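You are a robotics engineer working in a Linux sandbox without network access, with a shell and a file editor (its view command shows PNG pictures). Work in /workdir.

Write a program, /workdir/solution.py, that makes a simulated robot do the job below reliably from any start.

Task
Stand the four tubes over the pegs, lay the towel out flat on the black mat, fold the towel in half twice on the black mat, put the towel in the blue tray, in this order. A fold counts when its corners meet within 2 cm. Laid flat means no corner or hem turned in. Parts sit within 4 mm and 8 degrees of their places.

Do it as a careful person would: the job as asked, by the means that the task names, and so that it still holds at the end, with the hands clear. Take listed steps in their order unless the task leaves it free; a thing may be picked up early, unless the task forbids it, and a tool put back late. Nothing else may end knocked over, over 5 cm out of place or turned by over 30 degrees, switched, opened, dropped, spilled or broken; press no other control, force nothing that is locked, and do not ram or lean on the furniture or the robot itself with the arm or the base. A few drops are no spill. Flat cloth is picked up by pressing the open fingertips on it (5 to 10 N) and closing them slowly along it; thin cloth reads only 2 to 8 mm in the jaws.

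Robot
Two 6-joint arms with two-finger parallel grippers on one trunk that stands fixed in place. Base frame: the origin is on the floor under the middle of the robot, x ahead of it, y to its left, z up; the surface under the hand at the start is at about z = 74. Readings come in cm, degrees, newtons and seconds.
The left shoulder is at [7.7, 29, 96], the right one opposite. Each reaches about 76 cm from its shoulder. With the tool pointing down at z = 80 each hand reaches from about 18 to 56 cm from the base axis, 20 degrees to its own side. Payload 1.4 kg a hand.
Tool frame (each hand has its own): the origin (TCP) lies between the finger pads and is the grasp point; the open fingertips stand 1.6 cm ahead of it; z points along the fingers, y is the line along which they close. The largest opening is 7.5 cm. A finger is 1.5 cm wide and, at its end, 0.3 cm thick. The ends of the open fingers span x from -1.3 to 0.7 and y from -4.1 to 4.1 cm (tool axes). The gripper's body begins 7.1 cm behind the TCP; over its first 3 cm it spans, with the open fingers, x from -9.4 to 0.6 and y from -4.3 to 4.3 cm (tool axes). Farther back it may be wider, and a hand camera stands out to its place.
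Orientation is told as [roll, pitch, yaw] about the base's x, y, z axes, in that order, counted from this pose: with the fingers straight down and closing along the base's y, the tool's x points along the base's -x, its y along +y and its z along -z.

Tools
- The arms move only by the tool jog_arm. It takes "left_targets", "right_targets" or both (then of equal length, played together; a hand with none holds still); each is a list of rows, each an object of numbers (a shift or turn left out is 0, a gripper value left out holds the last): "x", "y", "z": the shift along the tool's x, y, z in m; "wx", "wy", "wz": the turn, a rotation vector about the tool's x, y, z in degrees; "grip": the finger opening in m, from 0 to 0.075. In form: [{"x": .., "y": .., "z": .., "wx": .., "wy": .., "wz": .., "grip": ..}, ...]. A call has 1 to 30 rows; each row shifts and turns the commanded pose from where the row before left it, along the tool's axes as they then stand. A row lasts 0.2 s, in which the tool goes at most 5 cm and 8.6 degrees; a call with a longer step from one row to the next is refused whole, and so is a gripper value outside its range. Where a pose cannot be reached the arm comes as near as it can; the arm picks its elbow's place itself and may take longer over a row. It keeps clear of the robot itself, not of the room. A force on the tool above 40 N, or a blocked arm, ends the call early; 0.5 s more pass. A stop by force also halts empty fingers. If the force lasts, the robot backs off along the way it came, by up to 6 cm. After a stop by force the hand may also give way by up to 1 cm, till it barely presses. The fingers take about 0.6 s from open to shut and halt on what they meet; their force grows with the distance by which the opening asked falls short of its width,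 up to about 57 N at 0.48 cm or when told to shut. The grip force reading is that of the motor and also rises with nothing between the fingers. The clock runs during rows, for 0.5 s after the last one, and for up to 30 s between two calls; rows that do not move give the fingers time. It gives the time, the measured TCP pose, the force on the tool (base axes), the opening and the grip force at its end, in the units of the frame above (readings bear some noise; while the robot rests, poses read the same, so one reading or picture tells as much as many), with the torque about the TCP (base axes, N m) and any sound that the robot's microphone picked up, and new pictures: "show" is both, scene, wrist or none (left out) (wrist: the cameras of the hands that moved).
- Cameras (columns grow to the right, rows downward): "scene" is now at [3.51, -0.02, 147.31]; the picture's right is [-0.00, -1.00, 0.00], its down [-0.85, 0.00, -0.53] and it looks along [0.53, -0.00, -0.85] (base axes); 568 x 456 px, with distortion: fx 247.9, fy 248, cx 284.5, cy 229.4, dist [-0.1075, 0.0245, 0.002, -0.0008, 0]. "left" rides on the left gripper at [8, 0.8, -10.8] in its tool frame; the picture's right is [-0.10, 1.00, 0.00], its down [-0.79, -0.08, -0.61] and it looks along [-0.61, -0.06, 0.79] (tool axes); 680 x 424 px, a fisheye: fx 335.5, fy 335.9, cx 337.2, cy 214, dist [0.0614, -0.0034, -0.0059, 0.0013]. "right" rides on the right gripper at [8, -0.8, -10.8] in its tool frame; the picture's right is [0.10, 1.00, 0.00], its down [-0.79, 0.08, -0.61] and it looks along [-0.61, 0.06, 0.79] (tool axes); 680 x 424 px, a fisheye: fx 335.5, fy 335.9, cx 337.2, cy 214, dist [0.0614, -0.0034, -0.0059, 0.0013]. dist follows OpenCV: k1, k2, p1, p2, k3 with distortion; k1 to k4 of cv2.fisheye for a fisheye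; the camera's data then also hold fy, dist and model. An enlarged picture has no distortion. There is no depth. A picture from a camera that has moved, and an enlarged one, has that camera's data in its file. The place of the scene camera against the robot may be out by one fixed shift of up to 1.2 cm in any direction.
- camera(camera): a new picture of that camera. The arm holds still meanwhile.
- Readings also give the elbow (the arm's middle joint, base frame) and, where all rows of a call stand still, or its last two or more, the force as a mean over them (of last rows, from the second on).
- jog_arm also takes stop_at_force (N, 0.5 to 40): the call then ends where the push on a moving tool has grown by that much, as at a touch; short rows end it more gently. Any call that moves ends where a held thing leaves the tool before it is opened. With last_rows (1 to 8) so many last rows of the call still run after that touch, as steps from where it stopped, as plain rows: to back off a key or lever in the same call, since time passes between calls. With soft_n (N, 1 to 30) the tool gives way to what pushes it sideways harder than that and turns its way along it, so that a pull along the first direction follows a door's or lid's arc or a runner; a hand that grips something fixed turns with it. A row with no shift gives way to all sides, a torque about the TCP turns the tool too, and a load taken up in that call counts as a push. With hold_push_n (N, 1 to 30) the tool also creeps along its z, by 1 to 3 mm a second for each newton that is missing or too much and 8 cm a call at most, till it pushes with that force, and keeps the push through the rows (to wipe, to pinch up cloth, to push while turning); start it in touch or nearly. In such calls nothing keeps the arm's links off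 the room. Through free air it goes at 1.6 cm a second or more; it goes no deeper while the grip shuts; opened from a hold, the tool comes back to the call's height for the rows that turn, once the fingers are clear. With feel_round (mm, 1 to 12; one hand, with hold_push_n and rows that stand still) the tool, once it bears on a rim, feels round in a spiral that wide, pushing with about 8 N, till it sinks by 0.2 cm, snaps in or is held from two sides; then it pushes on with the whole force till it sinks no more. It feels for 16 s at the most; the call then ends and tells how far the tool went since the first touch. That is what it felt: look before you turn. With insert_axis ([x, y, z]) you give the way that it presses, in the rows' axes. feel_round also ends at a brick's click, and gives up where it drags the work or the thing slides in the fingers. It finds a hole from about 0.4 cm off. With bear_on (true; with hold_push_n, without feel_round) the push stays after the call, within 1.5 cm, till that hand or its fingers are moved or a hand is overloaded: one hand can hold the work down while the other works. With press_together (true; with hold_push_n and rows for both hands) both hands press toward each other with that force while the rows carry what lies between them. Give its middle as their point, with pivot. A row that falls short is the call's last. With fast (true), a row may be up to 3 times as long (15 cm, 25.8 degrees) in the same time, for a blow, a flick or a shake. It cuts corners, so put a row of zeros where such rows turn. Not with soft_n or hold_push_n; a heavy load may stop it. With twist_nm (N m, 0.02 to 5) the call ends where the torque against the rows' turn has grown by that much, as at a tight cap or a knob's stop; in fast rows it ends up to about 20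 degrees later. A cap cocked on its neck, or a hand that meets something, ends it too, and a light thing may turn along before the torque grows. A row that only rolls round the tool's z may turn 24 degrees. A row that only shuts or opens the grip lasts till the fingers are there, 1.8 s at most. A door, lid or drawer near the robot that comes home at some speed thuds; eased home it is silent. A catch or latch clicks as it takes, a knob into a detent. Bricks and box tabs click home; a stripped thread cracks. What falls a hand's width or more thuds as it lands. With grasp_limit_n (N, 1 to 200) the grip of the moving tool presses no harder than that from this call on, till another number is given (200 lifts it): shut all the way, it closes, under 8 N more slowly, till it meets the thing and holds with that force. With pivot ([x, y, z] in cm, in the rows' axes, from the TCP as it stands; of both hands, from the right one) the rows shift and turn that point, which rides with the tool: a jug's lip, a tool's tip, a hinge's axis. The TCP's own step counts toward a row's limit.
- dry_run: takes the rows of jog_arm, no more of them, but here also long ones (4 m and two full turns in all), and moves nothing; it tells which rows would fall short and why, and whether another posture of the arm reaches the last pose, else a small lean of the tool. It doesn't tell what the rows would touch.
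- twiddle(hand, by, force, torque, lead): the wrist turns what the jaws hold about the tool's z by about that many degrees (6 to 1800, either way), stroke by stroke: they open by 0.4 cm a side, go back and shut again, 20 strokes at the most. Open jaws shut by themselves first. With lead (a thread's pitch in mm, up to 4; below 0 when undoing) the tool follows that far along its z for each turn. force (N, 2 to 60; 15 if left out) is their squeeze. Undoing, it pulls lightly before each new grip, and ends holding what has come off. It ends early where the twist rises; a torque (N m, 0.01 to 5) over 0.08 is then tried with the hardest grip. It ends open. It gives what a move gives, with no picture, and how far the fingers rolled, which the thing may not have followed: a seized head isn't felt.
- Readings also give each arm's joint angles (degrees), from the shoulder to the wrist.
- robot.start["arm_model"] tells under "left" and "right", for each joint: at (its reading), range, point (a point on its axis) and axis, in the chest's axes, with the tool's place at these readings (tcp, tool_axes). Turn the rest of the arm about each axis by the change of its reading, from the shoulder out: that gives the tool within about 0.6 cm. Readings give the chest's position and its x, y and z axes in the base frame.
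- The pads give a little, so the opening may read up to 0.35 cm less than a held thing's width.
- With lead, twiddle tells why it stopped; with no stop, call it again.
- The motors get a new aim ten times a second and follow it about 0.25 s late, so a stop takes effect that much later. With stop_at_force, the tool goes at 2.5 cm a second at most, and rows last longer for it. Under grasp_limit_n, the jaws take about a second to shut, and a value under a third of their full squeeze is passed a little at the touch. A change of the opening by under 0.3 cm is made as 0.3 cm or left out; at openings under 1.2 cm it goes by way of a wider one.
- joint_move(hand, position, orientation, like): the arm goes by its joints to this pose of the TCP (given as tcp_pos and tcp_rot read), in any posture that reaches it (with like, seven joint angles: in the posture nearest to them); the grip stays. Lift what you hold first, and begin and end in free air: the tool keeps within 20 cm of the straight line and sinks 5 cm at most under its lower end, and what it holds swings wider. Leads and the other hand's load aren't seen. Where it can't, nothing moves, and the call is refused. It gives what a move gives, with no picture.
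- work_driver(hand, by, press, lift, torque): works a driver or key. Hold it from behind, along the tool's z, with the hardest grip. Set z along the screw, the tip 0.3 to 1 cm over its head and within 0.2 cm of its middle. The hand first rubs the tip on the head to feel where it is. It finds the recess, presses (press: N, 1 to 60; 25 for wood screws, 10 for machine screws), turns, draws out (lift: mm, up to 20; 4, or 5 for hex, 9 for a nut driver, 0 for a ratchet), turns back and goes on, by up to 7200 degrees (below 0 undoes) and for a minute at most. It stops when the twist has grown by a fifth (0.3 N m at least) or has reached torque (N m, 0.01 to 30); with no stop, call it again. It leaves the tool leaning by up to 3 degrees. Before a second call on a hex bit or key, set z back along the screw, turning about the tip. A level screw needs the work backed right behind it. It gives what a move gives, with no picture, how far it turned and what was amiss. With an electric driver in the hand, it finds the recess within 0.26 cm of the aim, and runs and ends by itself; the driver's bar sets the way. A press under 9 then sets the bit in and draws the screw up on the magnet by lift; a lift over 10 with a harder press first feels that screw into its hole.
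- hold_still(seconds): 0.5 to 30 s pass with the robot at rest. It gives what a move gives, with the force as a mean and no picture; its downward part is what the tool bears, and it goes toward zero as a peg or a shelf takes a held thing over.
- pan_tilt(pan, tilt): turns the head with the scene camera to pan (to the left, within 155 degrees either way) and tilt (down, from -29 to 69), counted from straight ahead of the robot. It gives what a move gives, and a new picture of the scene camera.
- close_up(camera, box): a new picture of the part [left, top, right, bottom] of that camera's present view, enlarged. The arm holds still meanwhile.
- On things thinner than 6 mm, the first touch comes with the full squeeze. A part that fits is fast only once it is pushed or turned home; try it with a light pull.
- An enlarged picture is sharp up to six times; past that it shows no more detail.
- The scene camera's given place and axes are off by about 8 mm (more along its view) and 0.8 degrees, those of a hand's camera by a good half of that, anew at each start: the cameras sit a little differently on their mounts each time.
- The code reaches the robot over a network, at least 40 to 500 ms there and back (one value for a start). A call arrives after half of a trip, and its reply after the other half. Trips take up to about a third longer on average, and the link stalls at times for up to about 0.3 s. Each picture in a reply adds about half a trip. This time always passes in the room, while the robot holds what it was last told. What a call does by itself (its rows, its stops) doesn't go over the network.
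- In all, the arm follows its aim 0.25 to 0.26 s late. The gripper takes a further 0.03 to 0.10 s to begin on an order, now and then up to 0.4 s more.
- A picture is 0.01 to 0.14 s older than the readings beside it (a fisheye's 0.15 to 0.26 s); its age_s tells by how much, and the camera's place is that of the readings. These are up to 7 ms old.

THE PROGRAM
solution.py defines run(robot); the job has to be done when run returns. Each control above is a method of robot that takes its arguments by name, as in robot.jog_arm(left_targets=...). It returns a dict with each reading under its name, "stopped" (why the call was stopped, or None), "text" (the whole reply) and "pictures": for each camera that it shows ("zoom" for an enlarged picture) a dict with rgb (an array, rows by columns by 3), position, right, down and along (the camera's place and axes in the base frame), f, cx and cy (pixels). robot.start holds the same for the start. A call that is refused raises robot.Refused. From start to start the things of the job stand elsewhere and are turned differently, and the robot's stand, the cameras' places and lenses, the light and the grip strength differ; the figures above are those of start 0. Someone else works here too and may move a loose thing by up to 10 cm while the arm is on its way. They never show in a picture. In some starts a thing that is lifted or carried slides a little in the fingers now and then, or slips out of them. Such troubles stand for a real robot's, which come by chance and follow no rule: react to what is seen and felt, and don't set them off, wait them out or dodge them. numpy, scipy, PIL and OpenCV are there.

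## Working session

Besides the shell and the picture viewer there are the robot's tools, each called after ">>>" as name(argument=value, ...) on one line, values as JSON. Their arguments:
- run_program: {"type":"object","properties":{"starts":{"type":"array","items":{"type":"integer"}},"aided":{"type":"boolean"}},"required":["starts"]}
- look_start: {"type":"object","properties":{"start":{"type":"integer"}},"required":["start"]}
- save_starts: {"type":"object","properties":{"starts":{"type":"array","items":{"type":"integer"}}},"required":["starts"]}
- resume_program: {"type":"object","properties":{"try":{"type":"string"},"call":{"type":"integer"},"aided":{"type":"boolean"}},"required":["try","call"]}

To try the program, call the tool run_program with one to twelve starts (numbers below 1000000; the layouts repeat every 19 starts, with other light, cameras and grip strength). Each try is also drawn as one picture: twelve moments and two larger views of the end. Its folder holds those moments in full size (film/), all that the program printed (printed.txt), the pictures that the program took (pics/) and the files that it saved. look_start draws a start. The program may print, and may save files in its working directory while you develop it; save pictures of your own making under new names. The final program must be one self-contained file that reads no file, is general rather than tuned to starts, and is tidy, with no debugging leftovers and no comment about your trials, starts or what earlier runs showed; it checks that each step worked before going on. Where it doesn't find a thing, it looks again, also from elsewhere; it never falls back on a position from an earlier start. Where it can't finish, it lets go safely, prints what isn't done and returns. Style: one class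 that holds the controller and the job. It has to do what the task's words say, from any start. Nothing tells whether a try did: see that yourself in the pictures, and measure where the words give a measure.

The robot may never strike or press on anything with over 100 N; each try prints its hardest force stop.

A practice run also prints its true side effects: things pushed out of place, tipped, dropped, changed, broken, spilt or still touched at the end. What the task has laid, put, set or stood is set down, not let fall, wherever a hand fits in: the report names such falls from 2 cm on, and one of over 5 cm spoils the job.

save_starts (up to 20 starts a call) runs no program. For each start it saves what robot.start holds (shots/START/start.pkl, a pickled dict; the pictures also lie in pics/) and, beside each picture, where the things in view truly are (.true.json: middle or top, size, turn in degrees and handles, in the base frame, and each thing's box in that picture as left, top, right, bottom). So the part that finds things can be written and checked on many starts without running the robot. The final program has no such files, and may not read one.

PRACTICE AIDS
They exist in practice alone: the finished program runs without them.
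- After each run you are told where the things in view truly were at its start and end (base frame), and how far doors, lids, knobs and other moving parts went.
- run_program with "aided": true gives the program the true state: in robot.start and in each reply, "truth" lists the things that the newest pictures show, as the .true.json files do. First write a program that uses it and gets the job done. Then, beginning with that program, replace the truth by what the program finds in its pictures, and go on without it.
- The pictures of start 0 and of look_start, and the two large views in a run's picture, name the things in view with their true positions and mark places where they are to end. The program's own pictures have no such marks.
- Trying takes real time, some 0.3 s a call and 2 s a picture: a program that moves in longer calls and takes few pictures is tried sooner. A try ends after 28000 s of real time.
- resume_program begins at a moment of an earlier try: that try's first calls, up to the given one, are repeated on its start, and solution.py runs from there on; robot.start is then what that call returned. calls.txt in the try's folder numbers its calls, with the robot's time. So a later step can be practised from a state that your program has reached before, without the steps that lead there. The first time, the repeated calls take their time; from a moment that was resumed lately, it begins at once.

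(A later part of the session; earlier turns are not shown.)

```bash
cd /workdir; cat dev/src_132/i_fold.py; cat dev/r3.py; cat dev/st.py; cat dev/t63.py; ls; ls tries | tail -5
```

```text
    # ----------------------------------------------------------- folding the towel

    def fold_over(self, holds, ways, arch, tilt):
        """Lead the held edges over their ways (hand: start and end), tilting the fingers back that far."""
        paths = {}
        for hand, (start, end) in ways.items():
            way = end - start
            paths[hand] = [(start + part * way + max(height * self.length(way), 1.4) * UP,
                            self.turn(tilted * tilt * np.cross(UP, self.unit(way))) @ holds[hand]["frame"])
                           for part, height, tilted in arch]
        self.lead_tips(paths, step=2)
        if not all(map(self.holding, holds)):
            raise Blocked("the towel slipped out of the fingers")

    def release(self, *hands):
        self.settle(*hands)
        self.grip(dict.fromkeys(hands, 3))
        self.rise(*hands)
        self.tabs.clear()

    def fold_first(self, towel):
        """Fold the far edge onto the near one, with a hand at each corner; gives where its corners belong."""
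        near, far, margins = towel["corners"][:2], towel["corners"][2:], towel["margins"]
        toward, along = self.unit((near - far).sum(0)), self.unit(far[1] - far[0])
        holds = {hand: self.hold(hand, corner + self.P["inset"] * SIDE[hand] * along, toward, 2.7, 0.9, offs=[0]) for hand, corner in zip(HANDS, far)}
        self.gather(holds)
        starts = np.array([[*self.tip(hand)[:2], MAT_Z] for hand in HANDS])
        if not self.lift(holds, 1) or min(self.now[hand + "_width"] for hand in HANDS) < 0.11:
            self.let_go(dict.fromkeys(HANDS, -toward))
            return None
        aside = (starts - far).mean(0) @ along + self.P["bias"]
        for arch in (ARCH[:3], ARCH[3:]):
            plan = self.see_towel()
            for corner, sides in zip(near, CORNERS):
                tip, seen = self.top_corner(plan, SIDES[sides], margins[sides])
                if seen > 0.5 and self.length(tip - corner) < 3:
                    corner[:] = tip
            self.mark("base", near=near)
            along = self.unit(near[1] - near[0])
            away = np.cross(UP, along)
            ends = near.mean(0) + np.outer(aside + self.length(starts[0] - starts[1]) * np.array([-0.5, 0.5]), along)
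            ends += np.outer(np.add(self.P["targets"], self.P["short"]), away)
            self.fold_over(holds, dict(zip(HANDS, zip(starts, ends))), arch, 15)
        self.release(*HANDS)
        targets = near + np.outer(self.P["targets"], away) + self.P["bias"] * along
        self.smooth_corners(dict(zip(HANDS, targets)), 0.2)
        return targets

    def true_first(self, towel, targets):
        """Shift the corners of the upper layer till they are seen where they belong; False if that fails."""
        for tries in range(3):
            plan = self.see_towel()
            tips = np.array([self.top_corner(plan, SIDES[[0, side]], towel["margins"][[1, side]])[0] for side in (2, 3)])
            off = tips - targets
            self.mark(f"fold1{tries or ''}", TL=tips[0], TR=tips[1], off=off, area=plan["area"])
            if not (np.all(np.abs(off) < [4, 1.5, 1]) and abs(plan["area"] / AREA - 0.52) < 0.04):
                return False
            shifts = {hand: (tip + [3.5, -2.5 * SIDE[hand], 0.2], -far / 0.7 * AHEAD)
                      for hand, tip, far in zip(HANDS, tips, off[:, 0]) if abs(far) > 0.45}
            if not shifts or tries == 2:
                return np.abs(off[:, 0]).max() < 1.2
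            self.drag(shifts)

    def fold_second(self, left, right):
        """Fold the left end onto the right one, given the near corners of both."""
        along = self.unit(right - left)
        holds = {"left": self.hold("left", left + self.P["a"] * np.cross(UP, along), along, 3.5, 0.8, 3, offs=[0])}
        self.gather(holds)
        start = np.r_[self.tip("left")[:2], MAT_Z]
        if not self.lift(holds, 0.8):
            self.let_go({"left": -along}, low=0.8)
            return False
        end = right + (start - left) - ((start - left) @ along + self.P["extra"]) * along - 0.15 * AHEAD
        self.fold_over(holds, {"left": (start, end)}, PEEL, self.P["tilt2"])
        self.release("left")
        self.smooth({"left": (end - 4.3 * along + 0.4 * UP, along)}, 7.4, 5, 7)
        self.pat({"left": (end + self.P["extra"] * along, along)})
        self.pat({"left": (right + 1.0 * np.cross(UP, along), along)})
        self.park("left")
        return True

    def true_second(self, towel):
        """Shift the corner of the uppermost layer till it is seen where it belongs; gives the plan view, if that works."""
        target = towel["corners"][1] + [0.2, -0.1, 0]
        for tries in range(3):
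            plan = self.see_towel(MAT_Z + 0.7)
            tip, seen = self.top_corner(plan, SIDES[[0, 3]], towel["margins"][[0, 2]])
            off = tip - target
            self.mark(f"fold2{tries or ''}", T=tip, seen=seen, off=off, area=plan["area"])
            if not (self.length(off) < 3 and seen > 0.5):
                return None
            if self.length(off) < 0.5 or tries == 2:
                return plan
            self.drag({"left": (tip + [2.5, 2.5, 0.6], -off / 0.7)})

    # ------------------------------------------------------ the towel into the tray

    def draw_into_tray(self, plan):
        """Pinch the folded towel in the middle of its last fold, and draw it over the rim into the tray."""
        def over(way):
            return [middle + far * along + height * UP for far, height in way]

        middle, along = self.find_tray()
        points = plan["grid"][plan["cloth"]]
        points = points[np.abs(points[:, 0] - np.percentile(points[:, 0], (2, 98)).mean()) < 1]
        hold = self.hold("left", points[points[:, 1].argmax()], -LEFT, 1.6, 0.6, 5, offs=[0], via=over(RIM_WAY))
        self.gather({"left": hold}, 4)
        if not self.lift({"left": hold}):
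            self.let_go({"left": LEFT}, low=1.2)
            return None
        frame = self.about(2, self.heading(along) - 90) @ hold["frame"]
        self.lead_tips({"left": [(self.tip("left") + [0, 3, 2], hold["frame"]), (over(RIM_WAY)[0], frame)]}, step=2)
        self.call("hold_still", seconds=0.5)
        middle, along = self.fit_tray(self.look("left")) or (middle, along)
        frame = self.about(2, self.heading(along) - 90) @ hold["frame"]
        self.lead_tips({"left": [(tip, frame) for tip in over(RIM_WAY)]}, step=2)
        self.release("left")
        return middle, along

import sys; sys.path.insert(0,'/workdir/dev')
from recs import *
RS=recs(sys.argv[1])
def pxy(L): return np.linalg.norm(L[:,None,:2]-L[:,:2],axis=2).max()
for n,d in RS:
    if 'flat' not in d: continue
    a=d['flat']; F=a['F']; P=a['P']
    print(f"== {n} bias",P.get('bias'),'near',f(F[0][:2]),f(F[1][:2]),'far',f(F[2][:2]),f(F[3][:2]),'miss',a['missing'])
    for t in ('fold1','fold11','fold12'):
        if t in d:
            b=d[t]; L=b['L']
            print(f"  {t:7}",'mv',f((L[3]-a['L'][3])[:2]),f((L[0]-a['L'][0])[:2]),'| err',f(L[2]-L[3]),f(L[1]-L[0]),'| off',f(b['off'][0][:2]),f(b['off'][1][:2]),round(b['area']))
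    for t in ('release','mid','fold2','fold21','fold22','tray'):
        if t in d and d[t]['L'] is not None:
            b=d[t]; L=b['L']
            print(f"  {t:7}",*[f(L[i]-L[0]) for i in (1,2,3)],f'| {pxy(L):.1f} {pair(L):.1f} |',*(['L1-est',f((L[0]-F[1])[:2]),'off',f(b['off'][:2]),b['seen']] if 'off' in b else []),round(b['area']) if 'area' in b else '')
import sys,glob,json,cv2,os
sys.path.insert(0,'/workdir/dev'); os.chdir('/workdir')
from mont import mont
ims=[]
for r in sorted(glob.glob('runs/'+sys.argv[1])):
    print(r); print(''.join(l.split('] ',1)[-1] for l in open(r+'/log.txt') if any(k in l for k in (' ST ',' P ','CRASH','Error','PINCH'))))
    for tag,f in json.load(open(r+'/stages.json')):
        if len(sys.argv)>4 and tag not in sys.argv[4].split(','): continue
        im=cv2.imread(f'{r}/{f}.png'); im=cv2.resize(im,(560,int(560*im.shape[0]/im.shape[1]))); cv2.putText(im,r[5:8]+' '+tag,(5,25),0,0.9,(0,255,255),2); ims.append(cv2.copyMakeBorder(im,0,max(0,450-im.shape[0]),0,0,0)[:450])
if len(sys.argv)>2: mont('pics/m.png',int(sys.argv[2]),int(sys.argv[3]),ims)
exec(open('/workdir/dev/off.py').read())
from recs import *
pat,tags=sys.argv[1],sys.argv[2].split(','); sel=sys.argv[3].split(',') if len(sys.argv)>3 and sys.argv[3] else None; ims=[]
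for n,d in recs(pat):
    if 'fold2' not in d or (sel and n not in sel): continue
    for t in tags:
        if t not in d: ims.append(np.zeros((400,400,3),np.uint8)); continue
        b=d[t]; v=view(b['run']+'/'+b['pic']); j=job(); CELL=0.04
        L=b['L'] if b['L'] is not None else d['tray']['L']; mid=L[0][:2]+[5.5,6]
        rgb,grid=j.plan_view(v,mid,(9,10),MAT_Z+0.7); im=np.clip(rgb[::-1,::-1,::-1]*(215/np.percentile(rgb,97)),0,255).astype(np.uint8).copy(); H,W=im.shape[:2]
        P=lambda p: ip((W-1-(p[1]-grid[0,0,1])/CELL,H-1-(p[0]-grid[0,0,0])/CELL))
        for k,p in enumerate(L):
            q=j.at_height(v,j.project(v,p),MAT_Z+0.7); cv2.circle(im,P(q),4,[(255,0,0),(0,255,0),(0,255,255),(255,0,255)][k],-1)
        cv2.putText(im,f'{n} {t}',(5,22),0,0.7,(0,255,255),2); ims.append(im)
mont('pics/m.png',int(sys.argv[4]) if len(sys.argv)>4 else 4,500,ims)
dev
old
pics
runs
shots
solution.py
src
src_bak_0545
src_bak_0800
src_bak_0900
start0ls: cannot access 'tries': No such file or directory
```

```bash
cd /workdir; python3 dev/r3.py '141_*'; cat dev/recs.py; cat dev/story.py
```

```text
== 144.0 bias -0.3 near (30.6,16.9) (30.6,-16.2) far (56.5,16.6) (55.3,-16.8) miss [-0.21  0.41  0.21 -0.21]
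  fold1   mv ( 1.2, 0.8) (-0.2, 0.1) | err ( 0.5,-0.9, 0.7) ( 0.3, 0.6, 0.0) | off ( 1.0,-0.4) ( 0.3, 0.1) 427
  fold11  mv ( 1.2, 0.8) (-0.2, 0.1) | err (-0.4,-1.1, 1.1) ( 0.4, 0.6, 0.1) | off ( 0.0,-0.5) ( 0.3, 0.1) 418
  release ( 0.6,-0.3, 0.0) ( 3.4, 0.0,-0.2) ( 0.7, 1.5, 3.3) | 3.4 4.7 | 
  mid     ( 0.6,-0.3, 0.0) ( 3.3, 0.0,-0.2) ( 0.1,-0.2, 0.2) | 3.3 3.3 | 
  fold2   ( 0.5,-0.2, 0.0) ( 2.5, 0.2,-0.1) (-0.4, 0.5, 0.3) | 2.9 2.9 | L1-est (-0.1, 0.5) off ( 0.1, 0.7) 1.0 215
  tray    ( 0.5,-0.1, 0.1) ( 2.8, 0.8,-0.1) (-1.3, 1.8,-0.3) | 4.2 4.2 | 228
== 144.1 bias 0.1 near (29.4,16.8) (28.0,-16.4) far (54.4,15.1) (53.3,-18.4) miss [0.03 0.19 0.52 0.13]
  fold1   mv ( 0.4, 0.4) ( 0.3, 0.1) | err ( 0.0,-1.6, 0.4) ( 0.5,-0.9, 0.0) | off ( 0.1,-0.4) (-0.0,-0.6) 428
  release ( 0.5,-1.0,-0.2) ( 1.2,-0.8,-0.4) ( 1.2,-0.4, 2.4) | 1.4 2.8 | 
  mid     ( 0.4,-1.1,-0.2) ( 0.8,-0.6,-0.2) ( 1.0,-0.8, 0.3) | 1.3 1.3 | 
  fold2   ( 0.4,-1.1,-0.2) ( 0.8,-1.0,-0.2) ( 0.3,-0.6, 0.6) | 1.3 1.3 | L1-est (-0.2, 0.5) off ( 0.5,-0.0) 1.0 224
== 145.0 bias 0.1 near (31.7,11.9) (29.2,-21.1) far (57.1, 9.0) (54.7,-23.9) miss [ 0.13  0.53  0.17 -0.24]
== 145.1 bias -0.3 near (31.4,12.6) (31.1,-20.9) far (57.0,11.2) (56.3,-21.9) miss [ 0.75  0.45  0.67 -0.47]
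  fold1   mv (-0.6, 0.0) ( 0.0,-0.3) | err ( 0.9,-0.8, 0.4) (-0.1,-0.3, 0.5) | off ( 1.3,-0.9) (-0.3,-0.1) 443
  fold11  mv (-0.7, 0.0) ( 0.0,-0.3) | err (-0.5,-1.2, 0.5) (-0.1,-0.7, 0.4) | off (-0.1,-1.2) (-0.3,-0.4) 439
  release ( 0.1,-1.0, 0.1) ( 0.5, 0.3, 0.7) ( 1.9,-0.1, 1.5) | 2.0 2.4 | 
  mid     ( 0.1,-1.0, 0.0) ( 0.6, 0.7, 0.6) ( 1.9, 0.3, 1.3) | 2.2 2.6 | 
  fold2   ( 0.1,-1.0, 0.0) ( 0.6, 0.7, 0.4) ( 0.8, 1.2, 1.0) | 2.3 2.5 | L1-est (-0.2, 0.3) off ( 0.6, 1.3) 1.0 222
  tray    ( 0.1,-0.9, 0.1) ( 0.4, 1.5, 0.5) ( 0.6, 1.8, 1.0) | 2.7 2.9 | 224
== 146.0 bias -0.3 near (31.0,19.2) (30.4,-13.9) far (56.8,18.3) (55.8,-14.9) miss [0.52 0.44 0.14 0.23]
  fold1   mv (-0.5, 0.2) (-0.1,-0.1) | err (-0.8,-1.0,-0.5) (-0.3,-0.6, 1.0) | off (-0.5,-0.7) (-0.9,-0.6) 455
  fold11  mv (-0.5, 0.2) (-0.1,-0.1) | err (-0.6,-1.0,-0.4) ( 0.5,-0.9, 0.8) | off (-0.4,-0.7) (-0.3,-0.7) 452
  release ( 0.3,-1.0, 0.3) (-0.2,-0.5, 1.3) ( 2.4,-0.4, 1.0) | 2.6 2.6 | 
  mid     ( 0.3,-1.0, 0.3) (-0.1,-0.4, 1.3) ( 2.1, 0.0, 1.2) | 2.2 2.4 | 
  fold2   ( 0.3,-1.1, 0.2) (-0.2,-0.6, 1.1) ( 1.9, 0.3, 0.8) | 2.3 2.3 | L1-est (-0.1, 0.5) off ( 0.0, 1.2) 1.0 235
  tray    ( 0.3,-1.0, 0.3) (-0.1, 0.4, 1.0) ( 0.5, 2.1, 1.0) | 3.1 3.2 | 240
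== 146.1 bias 0.1 near (31.1,19.2) (32.1,-14.0) far (56.8,18.5) (57.8,-14.2) miss [0.74 0.07 0.45 0.34]
  fold1   mv (-1.0,-0.1) (-0.1, 0.0) | err (-0.8,-1.2,-0.2) ( 0.5,-0.2, 1.2) | off (-0.1,-0.7) (-0.3,-0.2) 437
  release (-0.3,-0.4, 0.1) (-0.2,-0.2, 0.9) ( 3.0, 0.1, 0.8) | 3.3 3.4 | 
  mid     (-0.3,-0.4, 0.1) (-0.2,-0.1, 1.1) ( 3.1, 0.7, 0.7) | 3.6 3.6 | 
  fold2   (-0.3,-0.4, 0.5) (-0.3,-0.2, 0.6) ( 1.5, 0.7, 0.8) | 2.1 2.1 | L1-est ( 0.0, 0.1) off ( 0.5, 1.3) 1.0 233
  tray    (-0.3,-0.2, 0.5) (-0.4, 0.8, 0.8) ( 1.7, 2.0, 0.7) | 3.0 3.0 | 236
== 148.0 bias -0.3 near (30.3,17.5) (31.8,-15.0) far (55.8,18.4) (57.5,-14.8) miss [ 0.22  0.35  0.42 -0.25]
  fold1   mv (-0.2, 0.2) ( 0.0, 0.0) | err (-0.2, 0.8, 0.8) ( 0.3,-0.1, 0.9) | off ( 0.1, 0.3) (-0.2,-0.1) 416
  release (-0.6,-0.3, 0.7) ( 1.0,-1.0, 1.0) ( 1.0, 1.3, 1.3) | 2.3 2.3 | 
  mid     (-0.7,-0.3, 0.6) ( 0.9,-1.1, 1.0) ( 0.4, 1.2, 1.1) | 2.4 2.4 | 
  fold2   (-0.7,-0.4, 0.4) ( 0.8,-1.2, 0.7) ( 0.1, 1.5, 0.9) | 2.8 2.8 | L1-est ( 0.3,-0.2) off ( 0.2, 1.3) 1.0 212
  tray    (-0.5,-0.3, 1.5) ( 0.8,-0.9, 2.1) (-0.2, 0.9, 1.4) | 2.1 2.4 | 214
== 149.0 bias 0.1 near (29.4,19.9) (30.1,-13.7) far (54.7,19.2) (55.8,-14.0) miss [0.17 0.7  0.44 0.5 ]
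  fold1   mv ( 0.0, 0.1) ( 0.3, 0.0) | err ( 0.0,-0.2, 0.4) (18.7, 8.4,-0.8) | off ( 1.0,-0.2) (-0.8, 0.2) 483
== 149.1 bias -0.3 near (29.4,18.9) (28.7,-14.2) far (55.3,17.9) (54.4,-15.4) miss [-0.07  0.56 -0.11 -0.27]
  fold1   mv (-0.1, 0.0) (-0.2,-0.3) | err ( 0.3,-0.3, 1.5) (-0.4,-0.7, 0.3) | off ( 0.1,-0.5) (-0.3,-0.7) 439
  release (-0.3,-1.1, 0.4) ( 4.8, 2.5,-0.1) ( 1.3, 2.9, 4.0) | 6.2 6.2 | 
  mid     (-0.3,-1.1, 0.4) ( 4.8, 2.5,-0.1) ( 0.7, 1.9, 3.2) | 6.2 6.2 | 
  fold2   (-0.3,-1.2, 0.4) ( 4.4, 2.0, 0.0) (-0.4, 1.1, 1.9) | 5.6 5.6 | L1-est ( 0.1,-0.0) off (-0.1, 0.6) 1.0 215
  tray    (-1.4,-0.8, 0.5) ( 4.1,-1.3,-0.4) ( 1.3, 6.2, 0.4) | 8.1 8.1 | 230
== 150.0 bias -0.3 near (31.1,16.7) (31.6,-16.2) far (56.3,16.6) (56.5,-16.4) miss [-0.18  0.49  0.48 -0.14]
  fold1   mv (-0.4,-0.1) ( 0.8,-1.0) | err (-0.1,-0.5, 0.1) (-1.9,-0.1, 0.5) | off ( 0.0,-0.5) (-2.5,-0.4) 444
  fold11  mv (-0.4,-0.1) ( 0.9,-0.9) | err (-0.4,-1.2, 0.0) ( 1.7,-0.6, 0.4) | off (-0.2,-1.1) ( 0.8,-0.8) 427
  fold12  mv (-0.4,-0.1) ( 0.8,-0.9) | err (-0.4,-1.2, 0.0) ( 0.7,-0.6, 0.4) | off (-0.2,-1.1) (-0.0,-0.8) 430
  release ( 0.3,-0.7, 0.3) (-0.2,-1.7, 1.1) ( 0.5,-1.6, 1.9) | 1.7 2.5 | 
  mid     ( 0.3,-0.7, 0.3) (-0.1,-1.7, 1.1) ( 0.1,-0.9, 1.8) | 1.7 2.0 | 
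  fold2   ( 0.3,-0.6, 0.2) (-0.1,-1.7, 0.4) (-0.2,-0.6, 1.1) | 1.7 1.7 | L1-est ( 0.6,-0.3) off ( 0.1,-0.2) 1.0 221
  tray    ( 0.1,-0.6, 0.2) (-0.2,-1.5, 0.7) (-0.8,-0.3, 1.5) | 1.5 1.7 | 215
== 151.0 bias 0.1 near (27.6,20.1) (29.4,-13.1) far (53.5,21.6) (55.6,-11.5) miss [ 0.51 -0.19  0.3   0.52]
  fold1   mv ( 0.2,-0.5) ( 1.7,-1.0) | err (-1.2,-0.2, 0.2) (-0.1, 0.6, 0.9) | off (-0.2,-0.1) (-0.9, 0.2) 448
  fold11  mv ( 0.2,-0.5) ( 1.7,-1.0) | err (-1.2,-0.2, 0.2) ( 1.2, 0.6, 1.2) | off (-0.2,-0.1) ( 0.0, 0.1) 445
  release ( 0.7, 0.3, 0.2) (-1.2,-0.8, 0.0) ( 0.4, 2.0, 3.0) | 3.2 4.4 | 
  mid     ( 0.7, 0.2, 0.2) (-1.0,-1.0, 0.0) (-0.1, 1.2, 0.8) | 2.4 2.5 | 
  fold2   ( 0.7, 0.2, 0.2) (-1.0,-1.0, 0.0) (-0.5, 1.4, 0.6) | 2.5 2.5 | L1-est ( 1.7,-1.4) off (-1.9,-1.4) 0.73 232
  tray    ( 0.8, 0.1, 0.2) (-0.8,-1.4, 0.0) (-0.3, 0.9, 1.0) | 2.4 2.6 | 230
== 151.1 bias -0.3 near (28.6,19.4) (27.2,-14.1) far (53.6,17.5) (52.9,-15.9) miss [ 0.32  0.37  0.44 -0.28]
  fold1   mv ( 0.0, 0.3) ( 0.3,-0.2) | err ( 0.3,-0.3, 1.0) ( 2.0,-0.2, 0.1) | off ( 0.4,-0.5) ( 1.6, 0.2) 422
  fold11  mv ( 0.0, 0.3) ( 0.3,-0.2) | err ( 0.4,-0.4, 0.9) (-0.3, 0.1, 0.3) | off ( 0.4,-0.6) (-0.4, 0.2) 432
  release ( 0.0,-0.6, 0.3) ( 0.0, 0.1, 0.4) ( 2.0,-0.2, 0.7) | 2.0 2.1 | 
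  mid     ( 0.0,-0.5, 0.2) ( 0.0, 0.3, 0.4) ( 2.0, 0.3, 0.5) | 2.2 2.2 | 
  fold2   ( 0.0,-0.6, 0.2) (-0.3, 0.0, 0.2) ( 0.9, 0.4, 0.7) | 1.3 1.4 | L1-est (-0.1, 0.5) off (-0.4, 0.7) 1.0 212
  tray    (-0.1,-0.4, 0.2) (-0.4, 0.3, 0.2) ( 0.5, 0.1, 0.8) | 0.9 1.1 | 197
== 152.0 bias -0.3 near (31.9,17.8) (31.8,-15.7) far (57.1,16.4) (57.0,-16.3) miss [ 0.22  0.79  0.6  -0.15]
  fold1   mv (-0.2, 0.1) (-0.4, 0.0) | err ( 0.6,-1.8, 0.7) ( 0.2,-0.9, 0.0) | off ( 0.7,-1.1) (-0.2,-0.3) 441
  fold11  mv (-0.2, 0.1) (-0.3,-0.1) | err ( 0.4,-2.1, 1.0) ( 0.2,-0.8, 0.1) | off ( 0.3,-1.2) (-0.2,-0.3) 438
  release ( 0.2,-1.0, 0.1) ( 0.2,-0.2, 0.3) ( 0.6,-0.7, 1.5) | 1.0 1.8 | 
  mid     ( 0.1,-1.0, 0.2) ( 0.2,-0.1, 0.3) ( 0.3,-0.3, 1.5) | 1.0 1.6 | 
  fold2   (-0.0,-1.0, 0.0) ( 0.4,-0.2, 0.1) (-0.1,-0.2, 0.5) | 1.0 1.0 | L1-est (-0.2,-0.0) off ( 0.0,-0.3) 1.0 211
  tray    (-0.3,-0.5, 0.4) ( 0.0, 1.1, 0.2) (-1.2, 1.8, 0.5) | 2.5 2.5 | 216
== 153.0 bias 0.1 near (31.5,11.2) (29.3,-21.7) far (57.2, 9.2) (54.9,-23.8) miss [ 0.28  0.41 -0.09  0.36]
  fold1   mv (-0.1, 0.1) ( 0.0,-0.2) | err (-1.2,-0.2, 1.0) (-0.1,-1.5, 0.6) | off (-0.8,-0.4) (-0.5,-0.7) 434
  fold11  mv (-0.1, 0.2) ( 0.0,-0.2) | err (-0.4,-0.3, 1.0) ( 0.2,-1.4, 0.5) | off (-0.0,-0.2) (-0.3,-0.7) 436
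  release (-0.3,-1.4, 0.0) ( 0.5,-1.5, 0.7) ( 0.9,-0.8, 1.2) | 1.6 1.8 | 
  mid     (-0.3,-1.3, 0.0) ( 0.2,-1.1, 0.7) ( 0.6, 0.8, 2.0) | 2.3 3.0 | 
  fold2   (-0.3,-1.3, 0.0) ( 0.2,-1.1, 0.7) ( 0.1, 0.7, 0.7) | 2.0 2.2 | L1-est (-0.1, 0.3) off (-0.2, 0.9) 1.0 216
  tray    (-0.4,-1.4, 0.1) ( 0.2,-1.1, 0.7) (-1.7, 2.8, 0.1) | 4.4 4.4 | 225
== 153.1 bias -0.3 near (30.9,12.1) (31.1,-21.2) far (56.5,11.2) (56.8,-21.9) miss [ 0.64  0.58  0.2  -0.3 ]
  fold1   mv (-0.6, 0.1) ( 0.0,-0.5) | err (-0.2,-0.9, 1.2) (-0.1,-0.6, 0.2) | off (-0.5,-0.8) (-0.3,-0.6) 440
  fold11  mv (-0.6, 0.1) ( 0.0,-0.5) | err ( 0.2,-0.8, 1.1) (-0.1,-0.6, 0.1) | off (-0.1,-0.7) (-0.3,-0.6) 439
  release (-0.1,-0.5, 0.2) ( 0.6,-0.2, 0.4) ( 0.9, 0.1, 0.9) | 1.2 1.4 | 
  mid     (-0.1,-0.5, 0.2) ( 0.4, 0.2, 0.5) ( 0.4, 1.4, 0.7) | 2.0 2.0 | 
  fold2   (-0.1,-0.6, 0.2) ( 0.3, 0.3, 0.4) (-0.4, 2.2, 0.1) | 2.8 2.8 | L1-est ( 0.1,-0.1) off (-0.5, 2.1) 0.82 217
== 154.0 bias -0.3 near (32.6,17.5) (31.5,-15.6) far (58.3,15.5) (56.9,-17.1) miss [ 0.12  0.42  0.45 -0.07]
== 154.1 bias 0.1 near (31.9,17.9) (31.9,-15.5) far (57.4,16.9) (57.3,-16.1) miss [ 0.53  0.34  0.57 -0.43]
  fold1   mv ( 0.1, 0.2) ( 0.4,-0.1) | err (-0.2,-2.0, 0.5) ( 0.3,-0.6, 0.1) | off ( 0.3,-1.2) ( 0.4, 0.1) 462
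  release ( 0.9,-0.9,-0.1) ( 0.1, 1.0,-0.1) ( 1.1, 1.3, 0.9) | 2.2 2.4 | 
  mid     ( 0.9,-0.9, 0.0) (-0.2, 1.1,-0.2) ( 1.1, 1.4, 0.8) | 2.3 2.4 | 
  fold2   ( 0.8,-0.9,-0.1) (-0.2, 1.0,-0.3) (-0.7, 2.0, 0.2) | 3.3 3.3 | L1-est ( 0.1, 0.1) off (-0.7, 2.2) 1.0 233
== 155.0 bias 0.1 near (30.0,16.2) (30.2,-17.1) far (55.4,15.7) (55.5,-17.5) miss [ 0.64  0.36  0.68 -0.19]
  fold1   mv ( 0.3, 0.6) (-0.2, 0.2) | err (-1.5,-1.6, 0.4) (-0.1,-0.6, 0.2) | off (-1.3,-0.8) (-0.5,-0.1) 431
  fold11  mv ( 0.3, 0.6) (-0.2, 0.2) | err (-0.0,-1.2, 0.2) (-0.1,-0.6, 0.2) | off ( 0.1,-0.6) (-0.4,-0.1) 433
  release (-0.2,-0.9, 0.0) (-0.2,-0.9, 0.2) ( 1.4,-0.5, 0.8) | 1.7 1.8 | 
  mid     (-0.1,-0.9, 0.1) (-0.3,-0.7, 0.2) ( 1.5,-0.1, 0.8) | 1.9 2.0 | 
  fold2   (-0.1,-1.0, 0.1) (-0.3,-0.8, 0.2) ( 0.9, 0.5, 0.7) | 1.8 1.9 | L1-est (-0.2, 0.3) off ( 0.6,-0.0) 1.55 214
  tray    (-0.1,-0.5, 1.6) ( 0.0,-0.4, 1.6) ( 0.5, 0.8, 1.3) | 1.4 1.7 | 215
import sys,glob,json,re,numpy as np
def recs(pat):
    out=[]
    for r in sorted(glob.glob('/workdir/runs/'+pat)):
        d={}
        for l in open(r+'/log.txt'):
            if ' REC ' in l:
                x=json.loads(l.split(' REC ')[1]); x={k:(np.array(v,float) if isinstance(v,list) else v) for k,v in x.items()}; x['run']=r; x['call']=int(l[1:].split()[0]); d.setdefault(x['round'],{})[x['tag']]=x
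        out+=[(r.split('start')[1]+'.'+str(k),v) for k,v in d.items()]
    return out
f=lambda v:'('+','.join(f'{x:4.1f}' for x in v)+')' if v is not None else 'None'
def pair(L): return np.linalg.norm(L[:,None]-L,axis=2).max()
if __name__=='__main__':
  RS=recs(sys.argv[1]); what=sys.argv[2] if len(sys.argv)>2 else '12t'
  if '1' in what:
    print('fold1: short | base moved L,R | true err L, R | measured L,R (vs base est)')
    for n,d in RS:
        if 'fold1' not in d: continue
        a,b=d['flat'],d['fold1']; L=b['L']; F=a['F']
        print(f"{n:5}",b['P']['short'],'near',f(F[0][:2]),'mv',f((L[3]-a['L'][3])),f((L[0]-a['L'][0])),'| err',f(L[2]-L[3]),f(L[1]-L[0]),'| meas',*[f((b[k]-F[i])[:2]) if b[k] is not None else None for i,k in enumerate(('TL','TR'))],round(b['area']))
  if '2' in what:
    print('fold2: extra | L1 moved | L2-L1, L3-L1, L4-L1 | pair | meas')
    for n,d in RS:
        if 'fold2' not in d: continue
        a,b=d['fold1'],d['fold2']; L=b['L']
        print(f"{n:5}",b['P']['extra'],'mv',f((L[0]-a['L'][0])[:2]),'|',*[f(L[i]-L[0]) for i in (1,2,3)],f'| {pair(L):.1f} | meas',f((b['T']-d['flat']['F'][1])[:2]) if b['T'] is not None else None,round(b['area']))
  if 't' in what:
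    print('tray: deep | change of L2-L1, L3-L1, L4-L1 | pair | L1 in tray | fit err')
    for n,d in RS:
        if 'tray' not in d or d['tray']['L'] is None: continue
        a,b=d['fold2'],d['tray']; L=b['L']; A=a['L']; t=b['true']
        print(f"{n:5}",b['P']['deep'],'|',*[f(L[i]-L[0]-A[i]+A[0]) for i in (1,2,3)],f'| {pair(A):.1f}->{pair(L):.1f} |',*([f((L[0]-t[:3])),f((b['p']-t[:3])[:2]),round(b['yaw']-t[3])] if t is not None else []),round(b['area']))
import sys,glob,re
for r in sorted(glob.glob('/workdir/runs/'+sys.argv[1])):
    out=[]
    for l in open(r+'/log.txt'):
        if m:=re.search(r'shot \S+ (\w+) \[\[.*\]\] ([\d.]+)',l):
            if m[1]!='hung': out.append(f"| {m[1]}={m[2]}")
        elif m:=re.search(r'STYLE \((.*?)\) (.*)',l): out.append('S'+m[1].replace(', ','/')+('e' if 'True' in m[2] else ''))
        elif m:=re.search(r'PINCH.* w ([\d.]+)',l): out.append(m[1])
        elif m:=re.search(r'MARK hung ([\d.]+)',l): out.append(f"w{float(m[1]):.0f}")
        elif m:=re.search(r'BLOCKED (.*)',l): out.append('SLIP' if 'left the tool' in m[1] else 'BLOCK:'+m[1][:60])
        elif 'CRASH' in l: out.append('CRASH')
    print(r[-11:],' '.join(out))
```

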